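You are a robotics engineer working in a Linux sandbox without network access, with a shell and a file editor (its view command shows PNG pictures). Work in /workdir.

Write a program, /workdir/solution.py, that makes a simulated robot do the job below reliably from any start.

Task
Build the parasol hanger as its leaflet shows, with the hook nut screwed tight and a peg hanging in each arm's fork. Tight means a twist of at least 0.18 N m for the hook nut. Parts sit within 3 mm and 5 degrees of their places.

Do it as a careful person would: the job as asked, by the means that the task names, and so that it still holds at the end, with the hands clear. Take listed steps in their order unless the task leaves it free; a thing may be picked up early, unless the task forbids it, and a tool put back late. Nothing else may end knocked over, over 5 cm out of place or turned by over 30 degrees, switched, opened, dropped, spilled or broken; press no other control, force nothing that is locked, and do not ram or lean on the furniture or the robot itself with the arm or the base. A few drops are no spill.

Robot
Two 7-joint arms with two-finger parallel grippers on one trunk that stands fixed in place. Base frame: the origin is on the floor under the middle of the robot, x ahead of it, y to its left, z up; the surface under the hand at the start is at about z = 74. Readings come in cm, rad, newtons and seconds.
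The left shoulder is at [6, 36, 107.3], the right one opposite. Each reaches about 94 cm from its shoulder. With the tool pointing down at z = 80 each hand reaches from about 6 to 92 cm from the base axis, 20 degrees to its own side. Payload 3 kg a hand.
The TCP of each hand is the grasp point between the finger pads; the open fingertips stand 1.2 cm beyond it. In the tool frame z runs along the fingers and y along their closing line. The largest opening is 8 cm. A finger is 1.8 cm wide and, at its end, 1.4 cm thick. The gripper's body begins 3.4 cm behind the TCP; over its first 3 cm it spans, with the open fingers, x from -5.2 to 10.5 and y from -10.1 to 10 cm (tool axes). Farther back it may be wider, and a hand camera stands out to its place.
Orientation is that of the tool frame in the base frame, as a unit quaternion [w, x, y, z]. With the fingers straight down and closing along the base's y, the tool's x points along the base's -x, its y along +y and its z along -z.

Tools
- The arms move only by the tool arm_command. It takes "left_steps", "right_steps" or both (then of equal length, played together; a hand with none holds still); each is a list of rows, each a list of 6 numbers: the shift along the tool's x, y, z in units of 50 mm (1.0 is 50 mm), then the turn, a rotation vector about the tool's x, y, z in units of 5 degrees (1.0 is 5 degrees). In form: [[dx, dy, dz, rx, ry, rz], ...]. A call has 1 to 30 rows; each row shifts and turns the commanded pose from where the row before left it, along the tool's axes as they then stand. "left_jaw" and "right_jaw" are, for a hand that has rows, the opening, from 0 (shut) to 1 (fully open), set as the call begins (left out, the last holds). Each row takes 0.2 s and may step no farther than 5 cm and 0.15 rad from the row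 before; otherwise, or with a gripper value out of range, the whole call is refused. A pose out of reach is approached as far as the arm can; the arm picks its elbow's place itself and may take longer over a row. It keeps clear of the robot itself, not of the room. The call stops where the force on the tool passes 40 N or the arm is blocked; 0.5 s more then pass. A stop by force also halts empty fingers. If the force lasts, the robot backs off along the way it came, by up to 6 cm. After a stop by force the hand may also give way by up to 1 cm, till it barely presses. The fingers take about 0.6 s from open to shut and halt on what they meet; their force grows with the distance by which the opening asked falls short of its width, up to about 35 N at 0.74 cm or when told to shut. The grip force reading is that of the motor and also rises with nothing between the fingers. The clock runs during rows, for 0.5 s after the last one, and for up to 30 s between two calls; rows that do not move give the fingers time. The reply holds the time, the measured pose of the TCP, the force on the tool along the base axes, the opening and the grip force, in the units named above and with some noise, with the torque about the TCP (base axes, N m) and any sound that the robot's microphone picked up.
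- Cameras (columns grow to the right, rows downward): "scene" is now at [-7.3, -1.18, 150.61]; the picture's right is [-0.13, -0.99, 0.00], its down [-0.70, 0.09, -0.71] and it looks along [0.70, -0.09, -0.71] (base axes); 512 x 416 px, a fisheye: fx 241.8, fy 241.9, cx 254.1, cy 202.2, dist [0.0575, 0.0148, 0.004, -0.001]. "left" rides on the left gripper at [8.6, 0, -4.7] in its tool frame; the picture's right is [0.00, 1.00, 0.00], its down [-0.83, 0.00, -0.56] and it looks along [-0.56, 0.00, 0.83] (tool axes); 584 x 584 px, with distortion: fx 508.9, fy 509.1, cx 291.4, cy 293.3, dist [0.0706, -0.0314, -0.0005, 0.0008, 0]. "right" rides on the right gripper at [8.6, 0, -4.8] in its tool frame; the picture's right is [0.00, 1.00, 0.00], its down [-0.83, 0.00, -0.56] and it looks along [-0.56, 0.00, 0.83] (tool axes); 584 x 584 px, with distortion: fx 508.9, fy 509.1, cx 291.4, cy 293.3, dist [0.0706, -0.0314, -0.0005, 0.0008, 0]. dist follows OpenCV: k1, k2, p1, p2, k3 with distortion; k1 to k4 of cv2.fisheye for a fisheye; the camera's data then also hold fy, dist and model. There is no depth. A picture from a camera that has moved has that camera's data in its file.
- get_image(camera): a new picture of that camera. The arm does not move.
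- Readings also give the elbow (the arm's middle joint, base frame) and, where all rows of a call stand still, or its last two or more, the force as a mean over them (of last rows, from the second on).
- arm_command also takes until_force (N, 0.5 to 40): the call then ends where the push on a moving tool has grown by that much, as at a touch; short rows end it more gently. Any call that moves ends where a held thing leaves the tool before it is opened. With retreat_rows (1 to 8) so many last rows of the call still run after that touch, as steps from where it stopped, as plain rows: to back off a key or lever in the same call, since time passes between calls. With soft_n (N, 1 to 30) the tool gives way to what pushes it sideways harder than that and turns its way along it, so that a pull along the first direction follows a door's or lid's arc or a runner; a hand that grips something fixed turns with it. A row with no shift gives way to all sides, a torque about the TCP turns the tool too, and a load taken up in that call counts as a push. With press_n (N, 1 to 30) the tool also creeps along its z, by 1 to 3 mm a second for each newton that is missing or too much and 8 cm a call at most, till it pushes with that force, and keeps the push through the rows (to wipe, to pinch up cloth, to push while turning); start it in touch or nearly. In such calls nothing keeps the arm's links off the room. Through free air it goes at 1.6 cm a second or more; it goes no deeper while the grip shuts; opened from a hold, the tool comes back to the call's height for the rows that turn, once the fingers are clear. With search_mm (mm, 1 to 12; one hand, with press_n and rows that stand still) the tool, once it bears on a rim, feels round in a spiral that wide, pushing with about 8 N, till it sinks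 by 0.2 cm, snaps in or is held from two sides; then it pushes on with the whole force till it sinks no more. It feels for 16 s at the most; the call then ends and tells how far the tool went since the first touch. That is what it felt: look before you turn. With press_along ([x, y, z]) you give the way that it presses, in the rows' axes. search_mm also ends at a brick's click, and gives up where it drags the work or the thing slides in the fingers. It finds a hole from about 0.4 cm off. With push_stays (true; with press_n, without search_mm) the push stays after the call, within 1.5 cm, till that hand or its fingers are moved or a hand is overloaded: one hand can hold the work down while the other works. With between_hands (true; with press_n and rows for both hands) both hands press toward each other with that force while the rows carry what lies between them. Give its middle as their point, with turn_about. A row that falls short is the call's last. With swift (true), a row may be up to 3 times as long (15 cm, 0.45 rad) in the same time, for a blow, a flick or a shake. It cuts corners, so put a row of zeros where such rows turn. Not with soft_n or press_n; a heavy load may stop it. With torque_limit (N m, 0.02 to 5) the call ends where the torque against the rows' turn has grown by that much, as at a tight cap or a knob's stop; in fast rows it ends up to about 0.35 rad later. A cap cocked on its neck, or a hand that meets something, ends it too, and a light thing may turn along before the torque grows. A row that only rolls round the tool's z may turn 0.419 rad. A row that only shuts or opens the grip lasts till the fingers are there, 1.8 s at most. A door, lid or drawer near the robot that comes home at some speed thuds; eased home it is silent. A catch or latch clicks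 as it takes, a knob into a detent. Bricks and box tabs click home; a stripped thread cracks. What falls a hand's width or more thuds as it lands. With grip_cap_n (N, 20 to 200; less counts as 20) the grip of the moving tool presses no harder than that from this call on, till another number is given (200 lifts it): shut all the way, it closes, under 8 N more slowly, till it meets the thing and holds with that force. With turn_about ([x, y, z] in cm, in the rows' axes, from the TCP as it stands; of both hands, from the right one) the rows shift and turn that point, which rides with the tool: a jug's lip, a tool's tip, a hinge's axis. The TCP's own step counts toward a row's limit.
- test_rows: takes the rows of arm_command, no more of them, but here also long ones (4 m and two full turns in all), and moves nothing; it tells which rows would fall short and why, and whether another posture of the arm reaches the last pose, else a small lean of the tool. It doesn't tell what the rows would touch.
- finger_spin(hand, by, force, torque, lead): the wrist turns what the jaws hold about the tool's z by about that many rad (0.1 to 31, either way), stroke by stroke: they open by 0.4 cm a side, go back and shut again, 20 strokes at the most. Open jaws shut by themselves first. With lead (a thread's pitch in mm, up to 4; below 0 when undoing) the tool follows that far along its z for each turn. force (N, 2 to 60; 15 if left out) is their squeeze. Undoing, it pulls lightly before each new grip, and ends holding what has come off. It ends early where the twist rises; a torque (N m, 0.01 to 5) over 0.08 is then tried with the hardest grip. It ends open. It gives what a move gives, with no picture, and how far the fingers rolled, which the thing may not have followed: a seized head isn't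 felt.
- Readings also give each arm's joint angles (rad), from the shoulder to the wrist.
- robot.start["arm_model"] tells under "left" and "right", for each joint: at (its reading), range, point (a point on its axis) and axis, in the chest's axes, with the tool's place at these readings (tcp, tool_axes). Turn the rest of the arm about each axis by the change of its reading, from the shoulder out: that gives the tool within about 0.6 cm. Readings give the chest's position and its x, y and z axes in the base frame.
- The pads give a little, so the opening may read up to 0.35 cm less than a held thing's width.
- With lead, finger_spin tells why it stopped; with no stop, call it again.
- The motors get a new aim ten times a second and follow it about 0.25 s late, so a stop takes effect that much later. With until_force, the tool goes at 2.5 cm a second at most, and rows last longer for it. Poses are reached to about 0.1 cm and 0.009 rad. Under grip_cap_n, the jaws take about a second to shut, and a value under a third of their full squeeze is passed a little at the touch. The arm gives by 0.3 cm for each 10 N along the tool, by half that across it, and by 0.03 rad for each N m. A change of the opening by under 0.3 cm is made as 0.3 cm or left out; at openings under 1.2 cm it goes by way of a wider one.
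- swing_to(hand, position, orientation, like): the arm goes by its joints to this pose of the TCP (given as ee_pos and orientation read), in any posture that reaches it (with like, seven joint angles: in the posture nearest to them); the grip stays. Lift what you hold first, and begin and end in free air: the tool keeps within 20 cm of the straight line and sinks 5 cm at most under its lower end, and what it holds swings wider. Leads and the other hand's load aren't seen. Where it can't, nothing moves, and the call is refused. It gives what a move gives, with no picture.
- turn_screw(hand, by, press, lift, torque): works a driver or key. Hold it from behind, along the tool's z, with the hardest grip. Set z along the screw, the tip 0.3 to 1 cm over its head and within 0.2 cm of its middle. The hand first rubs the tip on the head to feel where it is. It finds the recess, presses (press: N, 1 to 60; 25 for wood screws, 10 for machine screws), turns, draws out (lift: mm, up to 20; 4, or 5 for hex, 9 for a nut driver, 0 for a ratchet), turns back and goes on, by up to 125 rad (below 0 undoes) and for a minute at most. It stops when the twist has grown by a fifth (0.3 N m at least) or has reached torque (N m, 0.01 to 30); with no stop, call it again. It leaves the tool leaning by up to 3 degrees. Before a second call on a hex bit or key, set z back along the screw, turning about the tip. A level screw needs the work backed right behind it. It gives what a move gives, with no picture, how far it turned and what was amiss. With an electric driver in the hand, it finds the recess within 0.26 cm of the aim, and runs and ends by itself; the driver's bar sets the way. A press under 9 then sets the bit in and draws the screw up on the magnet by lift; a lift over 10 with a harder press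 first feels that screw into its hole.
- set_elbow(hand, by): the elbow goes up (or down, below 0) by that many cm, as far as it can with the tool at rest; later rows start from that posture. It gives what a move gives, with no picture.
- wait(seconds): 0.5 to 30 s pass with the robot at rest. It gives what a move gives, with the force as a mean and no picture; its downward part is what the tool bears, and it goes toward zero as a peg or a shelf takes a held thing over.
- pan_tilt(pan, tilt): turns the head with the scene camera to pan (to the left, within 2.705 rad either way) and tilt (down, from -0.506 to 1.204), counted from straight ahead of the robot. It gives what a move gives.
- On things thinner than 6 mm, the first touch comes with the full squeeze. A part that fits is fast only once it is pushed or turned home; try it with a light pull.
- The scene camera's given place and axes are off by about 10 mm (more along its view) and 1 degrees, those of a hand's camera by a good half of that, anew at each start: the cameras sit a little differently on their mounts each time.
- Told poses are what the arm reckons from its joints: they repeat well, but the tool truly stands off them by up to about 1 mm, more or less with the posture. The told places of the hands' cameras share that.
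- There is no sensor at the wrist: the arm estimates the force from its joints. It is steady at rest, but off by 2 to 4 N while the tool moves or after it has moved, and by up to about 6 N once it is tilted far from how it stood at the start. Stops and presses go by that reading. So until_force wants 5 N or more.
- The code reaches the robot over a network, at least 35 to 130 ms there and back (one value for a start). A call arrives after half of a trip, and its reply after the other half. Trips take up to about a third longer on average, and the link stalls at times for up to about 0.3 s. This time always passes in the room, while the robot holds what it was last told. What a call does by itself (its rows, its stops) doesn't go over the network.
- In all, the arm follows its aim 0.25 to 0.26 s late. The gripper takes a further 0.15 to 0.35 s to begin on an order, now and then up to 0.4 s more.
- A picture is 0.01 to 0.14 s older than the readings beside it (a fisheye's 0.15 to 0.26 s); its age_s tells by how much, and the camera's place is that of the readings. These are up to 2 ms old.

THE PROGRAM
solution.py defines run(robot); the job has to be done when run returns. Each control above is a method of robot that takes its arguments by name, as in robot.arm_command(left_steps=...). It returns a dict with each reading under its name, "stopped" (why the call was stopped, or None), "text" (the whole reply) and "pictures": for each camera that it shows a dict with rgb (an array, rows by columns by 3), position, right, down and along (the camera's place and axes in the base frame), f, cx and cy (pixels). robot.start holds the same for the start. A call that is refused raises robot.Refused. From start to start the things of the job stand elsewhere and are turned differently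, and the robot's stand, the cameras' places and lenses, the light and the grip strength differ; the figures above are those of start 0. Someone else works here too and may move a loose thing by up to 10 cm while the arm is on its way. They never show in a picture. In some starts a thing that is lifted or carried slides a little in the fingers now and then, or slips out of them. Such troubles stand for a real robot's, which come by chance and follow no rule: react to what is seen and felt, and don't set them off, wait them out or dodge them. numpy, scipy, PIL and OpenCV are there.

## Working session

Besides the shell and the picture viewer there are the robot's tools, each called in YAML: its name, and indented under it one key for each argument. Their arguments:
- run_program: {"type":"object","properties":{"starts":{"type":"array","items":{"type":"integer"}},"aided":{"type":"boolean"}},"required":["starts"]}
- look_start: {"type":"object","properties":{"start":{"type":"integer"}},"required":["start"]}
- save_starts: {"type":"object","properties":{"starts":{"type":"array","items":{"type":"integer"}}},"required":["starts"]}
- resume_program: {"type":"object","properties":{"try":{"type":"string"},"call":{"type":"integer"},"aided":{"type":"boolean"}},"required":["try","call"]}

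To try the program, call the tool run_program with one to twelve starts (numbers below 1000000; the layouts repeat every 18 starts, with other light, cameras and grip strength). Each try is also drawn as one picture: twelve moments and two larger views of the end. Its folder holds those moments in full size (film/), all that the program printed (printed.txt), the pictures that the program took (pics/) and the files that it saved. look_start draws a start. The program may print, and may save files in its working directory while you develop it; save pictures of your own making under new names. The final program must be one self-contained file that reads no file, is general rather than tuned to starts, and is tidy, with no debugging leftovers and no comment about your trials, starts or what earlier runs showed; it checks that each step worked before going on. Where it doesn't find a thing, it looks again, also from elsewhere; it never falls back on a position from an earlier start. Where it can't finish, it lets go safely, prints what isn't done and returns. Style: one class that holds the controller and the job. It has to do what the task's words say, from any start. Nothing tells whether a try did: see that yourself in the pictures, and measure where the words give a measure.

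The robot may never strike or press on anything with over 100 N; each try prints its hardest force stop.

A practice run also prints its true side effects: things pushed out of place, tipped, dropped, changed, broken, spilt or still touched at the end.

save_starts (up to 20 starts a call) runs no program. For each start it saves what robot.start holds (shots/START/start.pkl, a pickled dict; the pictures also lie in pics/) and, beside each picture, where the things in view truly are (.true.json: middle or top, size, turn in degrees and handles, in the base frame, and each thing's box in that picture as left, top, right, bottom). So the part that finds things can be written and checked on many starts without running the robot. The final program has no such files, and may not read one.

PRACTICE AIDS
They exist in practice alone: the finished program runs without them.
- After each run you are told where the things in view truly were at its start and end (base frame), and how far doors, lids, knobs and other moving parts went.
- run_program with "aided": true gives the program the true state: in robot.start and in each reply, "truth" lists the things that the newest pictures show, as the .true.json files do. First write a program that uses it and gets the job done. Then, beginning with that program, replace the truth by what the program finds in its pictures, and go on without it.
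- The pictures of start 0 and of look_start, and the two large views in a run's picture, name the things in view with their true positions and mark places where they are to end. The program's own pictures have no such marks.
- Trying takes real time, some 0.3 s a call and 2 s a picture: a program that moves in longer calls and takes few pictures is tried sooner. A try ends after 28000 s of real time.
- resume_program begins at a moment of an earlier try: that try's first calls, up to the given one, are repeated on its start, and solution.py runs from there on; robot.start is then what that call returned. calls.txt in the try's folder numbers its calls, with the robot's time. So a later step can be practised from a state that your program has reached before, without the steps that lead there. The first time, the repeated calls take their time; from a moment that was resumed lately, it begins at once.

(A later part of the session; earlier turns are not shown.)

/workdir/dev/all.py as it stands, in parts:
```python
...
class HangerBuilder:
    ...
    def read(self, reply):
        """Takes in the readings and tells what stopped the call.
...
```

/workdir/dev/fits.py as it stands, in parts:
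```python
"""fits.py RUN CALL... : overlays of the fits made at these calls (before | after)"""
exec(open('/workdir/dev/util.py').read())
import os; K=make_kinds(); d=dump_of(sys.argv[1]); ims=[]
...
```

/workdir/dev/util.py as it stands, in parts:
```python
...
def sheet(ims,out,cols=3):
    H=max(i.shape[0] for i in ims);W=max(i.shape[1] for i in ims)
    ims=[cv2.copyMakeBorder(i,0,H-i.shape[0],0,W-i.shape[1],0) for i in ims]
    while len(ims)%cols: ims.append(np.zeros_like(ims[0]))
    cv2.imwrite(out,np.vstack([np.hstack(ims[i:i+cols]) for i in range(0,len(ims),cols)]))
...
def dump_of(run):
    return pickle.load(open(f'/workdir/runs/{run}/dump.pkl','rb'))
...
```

View /workdir/v/a.png

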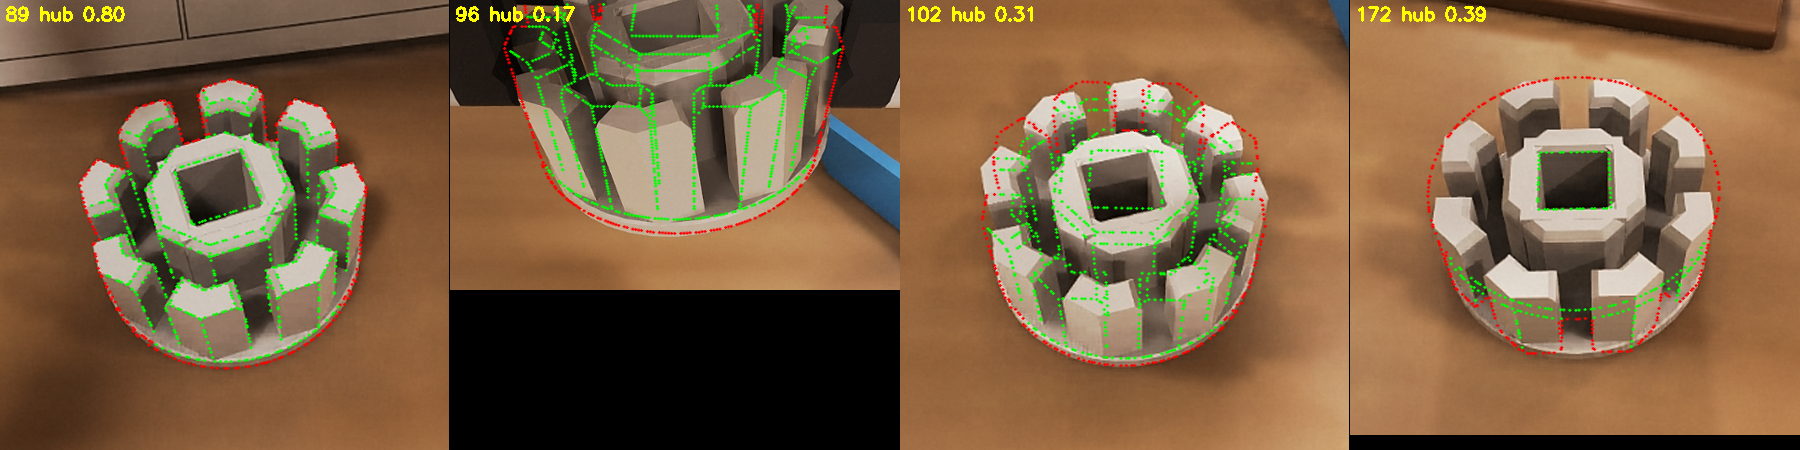

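```bash
cd /workdir; dev/lg 015_start1 250 335 190 | grep -v -E "^ #.* [lr] [0-9]+ \[" | head -50; echo; dev/lg 015_start14 47 58 190; echo;  dev/lg 015_start7 68 76 190
```

```text
 #250 509.7 l 9 {'uf': 8} [44.27, -16.03, 76.01] F [0.1, -1.3, -0.3] Tz 0.05 w 7.18 
 #251 511.4 l 1 {'left_jaw': 0.0} [44.25, -16.03, 75.99] F [0.1, -1.2, -0.2] Tz 0.04 w 5.4 
> insert left (4)
 #253 515.6 swing l [66.06, 9.83, 102.34] F [-0.6, -1.6, -0.9] Tz 0.09 w 5.4 dq 0.02
 = measure_load hub[66.05 10.82 96.48|0.3 0.1 -2.2] -> fit[66.05 10.83 96.47|0.6 0.1 -2.3] sup 0.74 n1194
 = measure post[66.05 10.96 75.23|0.1 -0.4 87.8] -> fit[66.00 11.12 75.26|0.0 0.1 89.9] sup 0.87 n242
 = line_up left -> seat[66.01 11.15 89.06|-0.1 0.0 -0.1] 0.7s
 #257 521.1 l 7 {'uf': 8} [66.02, 11.22, 95.76] F [-0.9, -0.4, -0.4] Tz 0.01 w 5.4 
 #258 526.7 l 25 {'uf': 8} [66.07, 11.25, 90.99] F [-0.7, 0.2, 0.4] Tz 0.0 w 5.4 
 = measure_load hub[66.08 11.14 89.01|-0.3 0.0 -0.1] -> fit[66.09 11.24 89.08|-0.4 0.0 -0.1] sup 0.72 n1196
> release left [0.00 0.00 5.00|0.0 0.0 0.0]
 #261 529.4 l 1 {'left_jaw': 0.9025} [66.07, 11.26, 90.99] F [-0.6, 0.2, 0.1] Tz 0.01 w 7.18 
> confirm left hub[66.09 11.24 89.08|-0.4 0.0 -0.1]
 = measure hub[66.09 11.24 89.08|-0.4 0.0 -0.1] -> fit[66.05 11.19 89.09|-0.3 -0.0 -0.2] sup 0.81 n1315
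CHECKPOINT 264
> add arm
 = direct_plan (97) -> plan(arm[56.20 -10.00 74.74|0.3 -0.4 -102.1] left [4.00 0.00 2.15|180.0 0.0 180.0] cost 0.3 None) 0.1s
> grasp left arm[56.20 -10.00 74.74|0.3 -0.4 -102.1] grip[4.00 0.00 2.15|180.0 0.0 180.0] [0.00 0.00 7.00|0.0 0.0 0.0]
 #265 535.1 l 1 {'left_jaw': 0.3} [66.01, 11.24, 95.89] F [-0.2, -0.6, -0.8] Tz 0.02 w 2.36 
 #267 537.4 swing l [55.3, -13.95, 83.94] F [-0.5, -0.8, -0.3] Tz 0.08 w 2.36 dq 0.03
 = measure arm[56.20 -10.00 74.74|0.3 -0.4 -102.1] -> fit[56.23 -9.62 74.90|0.0 0.0 -102.1] sup 0.70 n351
 #271 542.2 l 9 {'uf': 8} [55.4, -13.47, 77.01] F [-0.2, -0.7, -0.1] Tz 0.09 w 2.36 
 #272 543.4 l 1 {'left_jaw': 0.0} [55.39, -13.47, 77.01] F [-0.5, -0.4, -0.1] Tz 0.08 w 0.49 
> insert left (8)
 #274 546.9 swing l [69.91, 7.39, 98.96] F [-1.3, -1.8, 0.5] Tz 0.03 w 0.49 dq 0.01
 = measure_load arm[67.14 10.14 92.77|-0.0 -0.3 -45.2] -> fit[67.26 10.13 92.81|0.9 -0.8 -45.3] sup 0.78 n180
 = measure hub[66.05 11.19 89.09|-0.3 -0.0 -0.2] -> fit[66.00 11.17 89.08|-0.1 -0.1 -0.1] sup 0.76 n1373
 = line_up left -> seat[67.06 10.10 89.40|-0.0 -0.1 -45.1] 1.2s
 #278 551.5 l 3 {'uf': 8} [69.82, 7.4, 93.87] F [-0.7, -0.3, -0.6] Tz 0.06 w 0.49 
 #279 554.5 l 12 {'uf': 8} [69.78, 7.4, 91.52] F [0.2, -0.1, 0.4] Tz 0.14 w 0.49 
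 = measure_load arm[67.08 10.14 89.40|0.0 -0.1 -45.2] -> fit[67.05 10.18 89.39|0.1 -0.5 -45.3] sup 0.53 n34
> release left [0.00 0.00 5.00|0.0 0.0 0.0]
 #282 558.2 l 1 {'left_jaw': 0.3} [69.78, 7.39, 91.41] F [0.7, -0.2, 0.4] Tz 0.17 w 2.39 
> confirm left arm[67.05 10.18 89.39|0.1 -0.5 -45.3]
 = measure arm[67.05 10.18 89.39|0.1 -0.5 -45.3] -> fit[66.97 10.15 89.53|0.7 3.5 -44.8] sup 0.60 n321
CHECKPOINT 285
> add arm
 = direct_plan (81) -> plan(arm[59.80 42.30 74.02|0.2 -0.3 55.7] left [4.00 0.00 2.15|180.0 0.0 180.0] cost 0.3 None) 0.2s
> grasp left arm[59.80 42.30 74.02|0.2 -0.3 55.7] grip[4.00 0.00 2.15|180.0 0.0 180.0] [0.00 0.00 7.00|0.0 0.0 0.0]
 #286 562.9 l 1 {'left_jaw': 0.3} [69.7, 7.37, 96.42] F [-0.7, 0.2, 0.2] Tz -0.07 w 2.39 
 #288 566.1 swing l [62.09, 45.61, 83.18] F [-0.9, -0.2, 0.1] Tz -0.03 w 2.39 dq 0.01
 = measure arm[59.80 42.30 74.02|0.2 -0.3 55.7] -> fit[59.73 42.25 74.09|0.0 0.2 55.8] sup 0.94 n370
 #292 570.9 l 9 {'uf': 8} [61.97, 45.58, 76.17] F [-0.3, -0.7, 0.2] Tz 0.12 w 2.39 
 #293 572.0 l 1 {'left_jaw': 0.0} [61.97, 45.59, 76.17] F [-0.3, -0.7, 0.1] Tz 0.13 w 0.49 
> insert left (7)
 #295 575.5 swing l [69.91, 15.03, 98.94] F [-0.4, -0.3, -0.2] Tz 0.07 w 0.49 dq 0.01
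 = measure_load arm[67.07 12.20 92.78|-0.2 0.2 45.0] -> fit[67.10 12.23 92.84|-0.1 -0.4 45.0] sup 0.87 n183
 = measure hub[66.00 11.17 89.08|-0.1 -0.1 -0.1] -> fit[66.14 10.87 89.13|2.5 1.4 0.2] sup 0.77 n1214
 = line_up left -> seat[67.20 11.92 89.47|2.7 -0.8 45.2] 1.1s
 #299 579.9 l 3 {'uf': 8} [70.11, 14.52, 93.99] F [-0.5, 0.3, 0.7] Tz 0.0 w 0.49 

 #49 70.3 l 1 {'left_jaw': 1.0} [57.27, 4.96, 107.32] F [-1.7, -0.1, 0.5] Tz 0.3 w 8.0 
> take_stock (12)
 STOCK table 74.01 leaflet[82.25 -3.95 74.07|-0.0 0.0 0.1] foot[60.94 -3.96 74.05|0.1 0.0 90.0] arm[73.86 -43.18 74.07|0.8 0.1 167.3] arm[65.84 8.34 74.18|0.5 -0.5 -176.9] arm[55.63 -18.54 7
CHECKPOINT 49
> clear_way 99
> restage (55)
 = direct_plan (55) -> plan(disc[73.84 -4.51 74.01|-0.0 -0.0 29.2] right [0.00 0.00 1.40|180.0 0.0 120.0] cost 2.4 None) 2.2s
 #50 103.9 swing l [28.03, 50.04, 116.0] F [0.2, 0.2, -0.8] Tz 0.02 w 8.0 dq 0.00
> grasp right disc[73.84 -4.51 74.01|-0.0 -0.0 29.2] grip[0.00 0.00 1.40|180.0 0.0 120.0] [0.00 0.00 7.00|0.0 0.0 0.0]
 #51 105.2 r 1 {'right_jaw': 0.95} [28.01, -50.03, 116.01] F [-1.4, 0.8, -0.5] Tz -0.03 w 7.6 
 #52 109.2 swing r [73.84, -4.48, 82.44] F [-0.3, -0.1, 0.9] Tz -0.15 w 7.6 dq 0.02
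 = measure disc[73.84 -4.51 74.01|-0.0 -0.0 29.2] -> fit[73.91 -4.56 73.86|-0.5 0.0 28.3] sup 0.81 n316
 #55 111.5 r 1 [73.9, -4.54, 79.46] F [-0.2, -0.1, -1.3] Tz -0.04 w 7.6 
 #56 114.0 r 9 {'uf': 8} [73.96, -4.56, 76.09] F [-0.6, 0.7, -0.6] Tz -0.01 w 7.6 STOP9
 #57 115.3 r 3 [73.85, -4.58, 82.23] F [-0.5, 0.3, 0.8] Tz -0.06 w 7.6 
!!! Mishap: the disc was missed by the fingers
CHECKPOINT 57
> survey
 #58 116.1 l 1 {'left_jaw': 1.0} [28.03, 49.99, 116.02] F [0.2, -0.1, 0.0] Tz -0.02 w 8.0 

 #68 136.2 swing l [70.92, 12.83, 87.21] F [0.3, -0.4, 1.5] Tz 0.28 w 2.4 dq 0.01
 #69 137.1 l 2 [71.78, 12.77, 83.34] F [-2.4, -1.0, 0.9] Tz 0.41 w 2.4 
 = measure arm[75.74 12.48 74.05|-0.7 0.3 175.4] -> fit[75.77 12.51 74.12|-0.8 0.2 175.6] sup 0.94 n317
 #72 139.2 l 1 [71.81, 12.74, 80.64] F [-0.9, -0.8, 1.5] Tz 0.29 w 2.4 
 #73 141.6 l 9 {'uf': 8} [71.79, 12.77, 76.37] F [-1.6, -1.1, 1.4] Tz 0.26 w 2.4 
 #74 142.7 l 1 {'left_jaw': 0.0} [71.79, 12.78, 76.36] F [-1.6, -1.1, 1.3] Tz 0.23 w 0.0 
 #75 143.7 l 1 {'left_jaw': 0.3} [71.78, 12.78, 76.36] F [-1.6, -1.1, 1.3] Tz 0.25 w 2.4 
 #76 144.8 l 3 [71.67, 12.78, 83.36] F [-1.0, 1.0, 0.3] Tz 0.29 w 2.4 
!!! Mishap: the arm was missed by the fingers
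CHECKPOINT 76
> survey
```

```bash
cd /workdir; dev/lg 015_start14 172 181 190; grep STOCK runs/015_start14/log.txt | grep -o "disc\[[^]]*\]"; grep STOCK runs/015_start7/log.txt | head -2 | grep -o "arm\[[^]]*\]" | tr '\n' ' '; dev/lg 015_start1 600 660 170| grep -E "hub|!!!|STOP" | tail -12; cat > dev/pics.py <<'E'
"""pics.py RUN CALL... : the look pictures at these calls, upright"""
exec(open('/workdir/dev/util.py').read()); import os
d=dump_of(sys.argv[1]); ims=[]
for v in d['views']:
    if str(v['call']) in sys.argv[2:]:
        im=np.ascontiguousarray(cv2.imdecode(v['pic']['rgb'],1)[::-1,::-1,::-1]); im=cv2.resize(im,(int(os.environ.get('S',450)),)*2,interpolation=cv2.INTER_AREA)
        cv2.putText(im,str(v['call']),(5,20),0,.6,(0,255,255),2); ims.append(im)
sheet(ims,'/workdir/v/a.png',min(len(ims),int(os.environ.get('C',4))))
E
python dev/pics.py 015_start14 54 178 $(grep -A3 "grasp.*disc" runs/015_start14/log.txt | grep -m0 x)
```

```text
 #172 351.0 l 1 {'left_jaw': 0.95} [60.92, -4.07, 95.44] F [0.4, 0.1, -2.7] Tz -0.15 w 7.59 
 #173 352.1 l 2 [60.91, -4.1, 99.55] F [2.0, -0.2, -1.4] Tz -0.09 w 7.59 
 #174 354.7 swing l [76.5, 1.97, 82.44] F [-0.5, -0.4, -1.9] Tz -0.02 w 7.59 dq 0.01
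 = measure disc[76.51 1.97 74.10|0.8 1.5 -0.3] -> fit[76.67 1.90 73.84|-0.2 -0.3 -1.7] sup 0.86 n297
 #177 357.0 l 1 [76.65, 1.88, 79.4] F [1.7, -0.6, -1.7] Tz -0.06 w 7.59 
 #178 359.4 l 9 {'uf': 8} [76.68, 1.89, 75.26] F [0.5, -0.1, 1.2] Tz 0.09 w 7.59 
 #179 360.4 l 1 {'left_jaw': 0.0} [76.64, 1.88, 75.28] F [-0.3, 0.8, -0.7] Tz 0.02 w 6.27 stopped in row 1 (left hand): the force on the tool passed its limit at 40 N (the readings are from 
 #180 361.2 l 1 {'left_jaw': 0.95} [76.64, 1.88, 75.26] F [-0.3, 0.9, -0.7] Tz 0.03 w 7.58 stops so far: 1, the hardest at 40 N 
 #181 362.4 l 3 [76.6, 1.94, 82.17] F [0.7, 0.0, -1.5] Tz 0.04 w 7.58 stops so far: 1, the hardest at 40 N 
!!! Mishap: the disc was missed by the fingers
CHECKPOINT 181
> survey
disc[73.84 -4.51 74.01|-0.0 -0.0 29.2]
disc[76.50 1.96 74.08|0.4 1.4 10.6]
disc[76.51 1.97 74.10|0.8 1.5 -0.3]
disc[76.57 1.95 74.02|-0.1 0.3 -10.3]
disc[27.96 -16.08 74.21|0.3 0.4 0.9]
arm[78.65 -6.02 74.00|-0.1 -0.1 90.0] arm[84.67 -36.14 74.04|-0.2 0.2 -172.2] arm[75.74 12.48 74.05|-0.7 0.3 175.4] arm[40.63 12.79 74.04|-0.7 0.2 -77.1] arm[40.32 -32.32 74.06|-1.5 0.3 58.6] arm[53.78 12.23 74.00|-0.8 -0.3 -99.8] arm[46.05 19.83 74.78|0.7 -0.2 68.0] arm[53.23 17.25 73.99|-3.2 -6.6 69.6] arm[84.67 -36.16 74.04|-0.4 0.2 -172.3] arm[78.70 -5.99 74.00|-1.4 -0.4 90.0] arm[40.24 -32.32 74.06|0.8 0.4 58.5] arm[52.76 17.11 74.81|0.1 -0.3 68.0] arm[46.08 19.86 74.78|0.7 -0.2 68.0] arm[33.85 2.35 74.03|-5.7 -0.1 -44.9] arm[65.99 12.10 74.02|-4.4 -0.3 176.3] arm[40.71 12.80 74.01|1.4 0.0 -77.2]  = measure hub[66.17 10.72 89.12|0.2 0.9 0.0] -> fit[66.22 10.54 89.13|0.8 0.8 0.5] sup 0.64 n1113
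 #608 1020.2 r 12 {'uf': 8} [62.55, 14.26, 93.69] F [-0.1, -1.5, 1.5] Tz 0.12 w 0.49 STOP6
 = measure hub[66.22 10.54 89.13|0.8 0.8 0.5] -> fit[66.17 10.56 89.11|0.7 0.5 0.4] sup 0.63 n1113
 = measure hub[66.17 10.56 89.11|0.7 0.5 0.4] -> fit[66.12 10.59 89.14|0.6 0.7 -1.0] sup 0.68 n1127
!!! Mishap: the arm does not go in
 #640 1063.6 r 8 {'uf': 6} [46.52, -29.53, 76.64] F [1.7, -2.3, 2.3] Tz 0.17 w 0.49 STOP6
 = measure hub[66.12 10.59 89.14|0.6 0.7 -1.0] -> fit[66.04 10.66 89.07|1.3 0.8 -1.3] sup 0.05 n1116
!!! Mishap: the hub is not where it was
```

View /workdir/v/a.png

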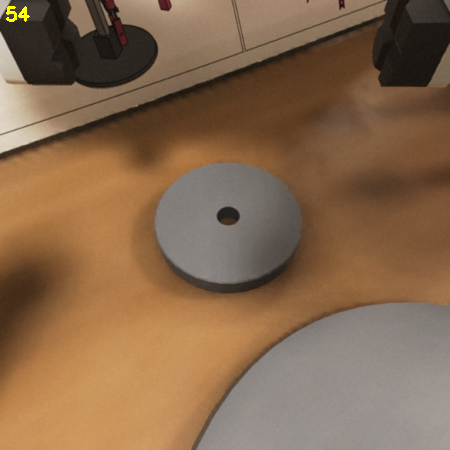

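```bash
cd /workdir; ls; wc -l src/*.py
```

```text
dev
pics
runs
shots
solution.py
src
start0
v
   84 src/00_head.py
   89 src/10_solids.py
   56 src/20_parts.py
  205 src/30_vision.py
  114 src/35_search.py
  100 src/38_kinds.py
   67 src/40_limbs.py
  129 src/45_room.py
  600 src/60_builder.py
 1444 total
```

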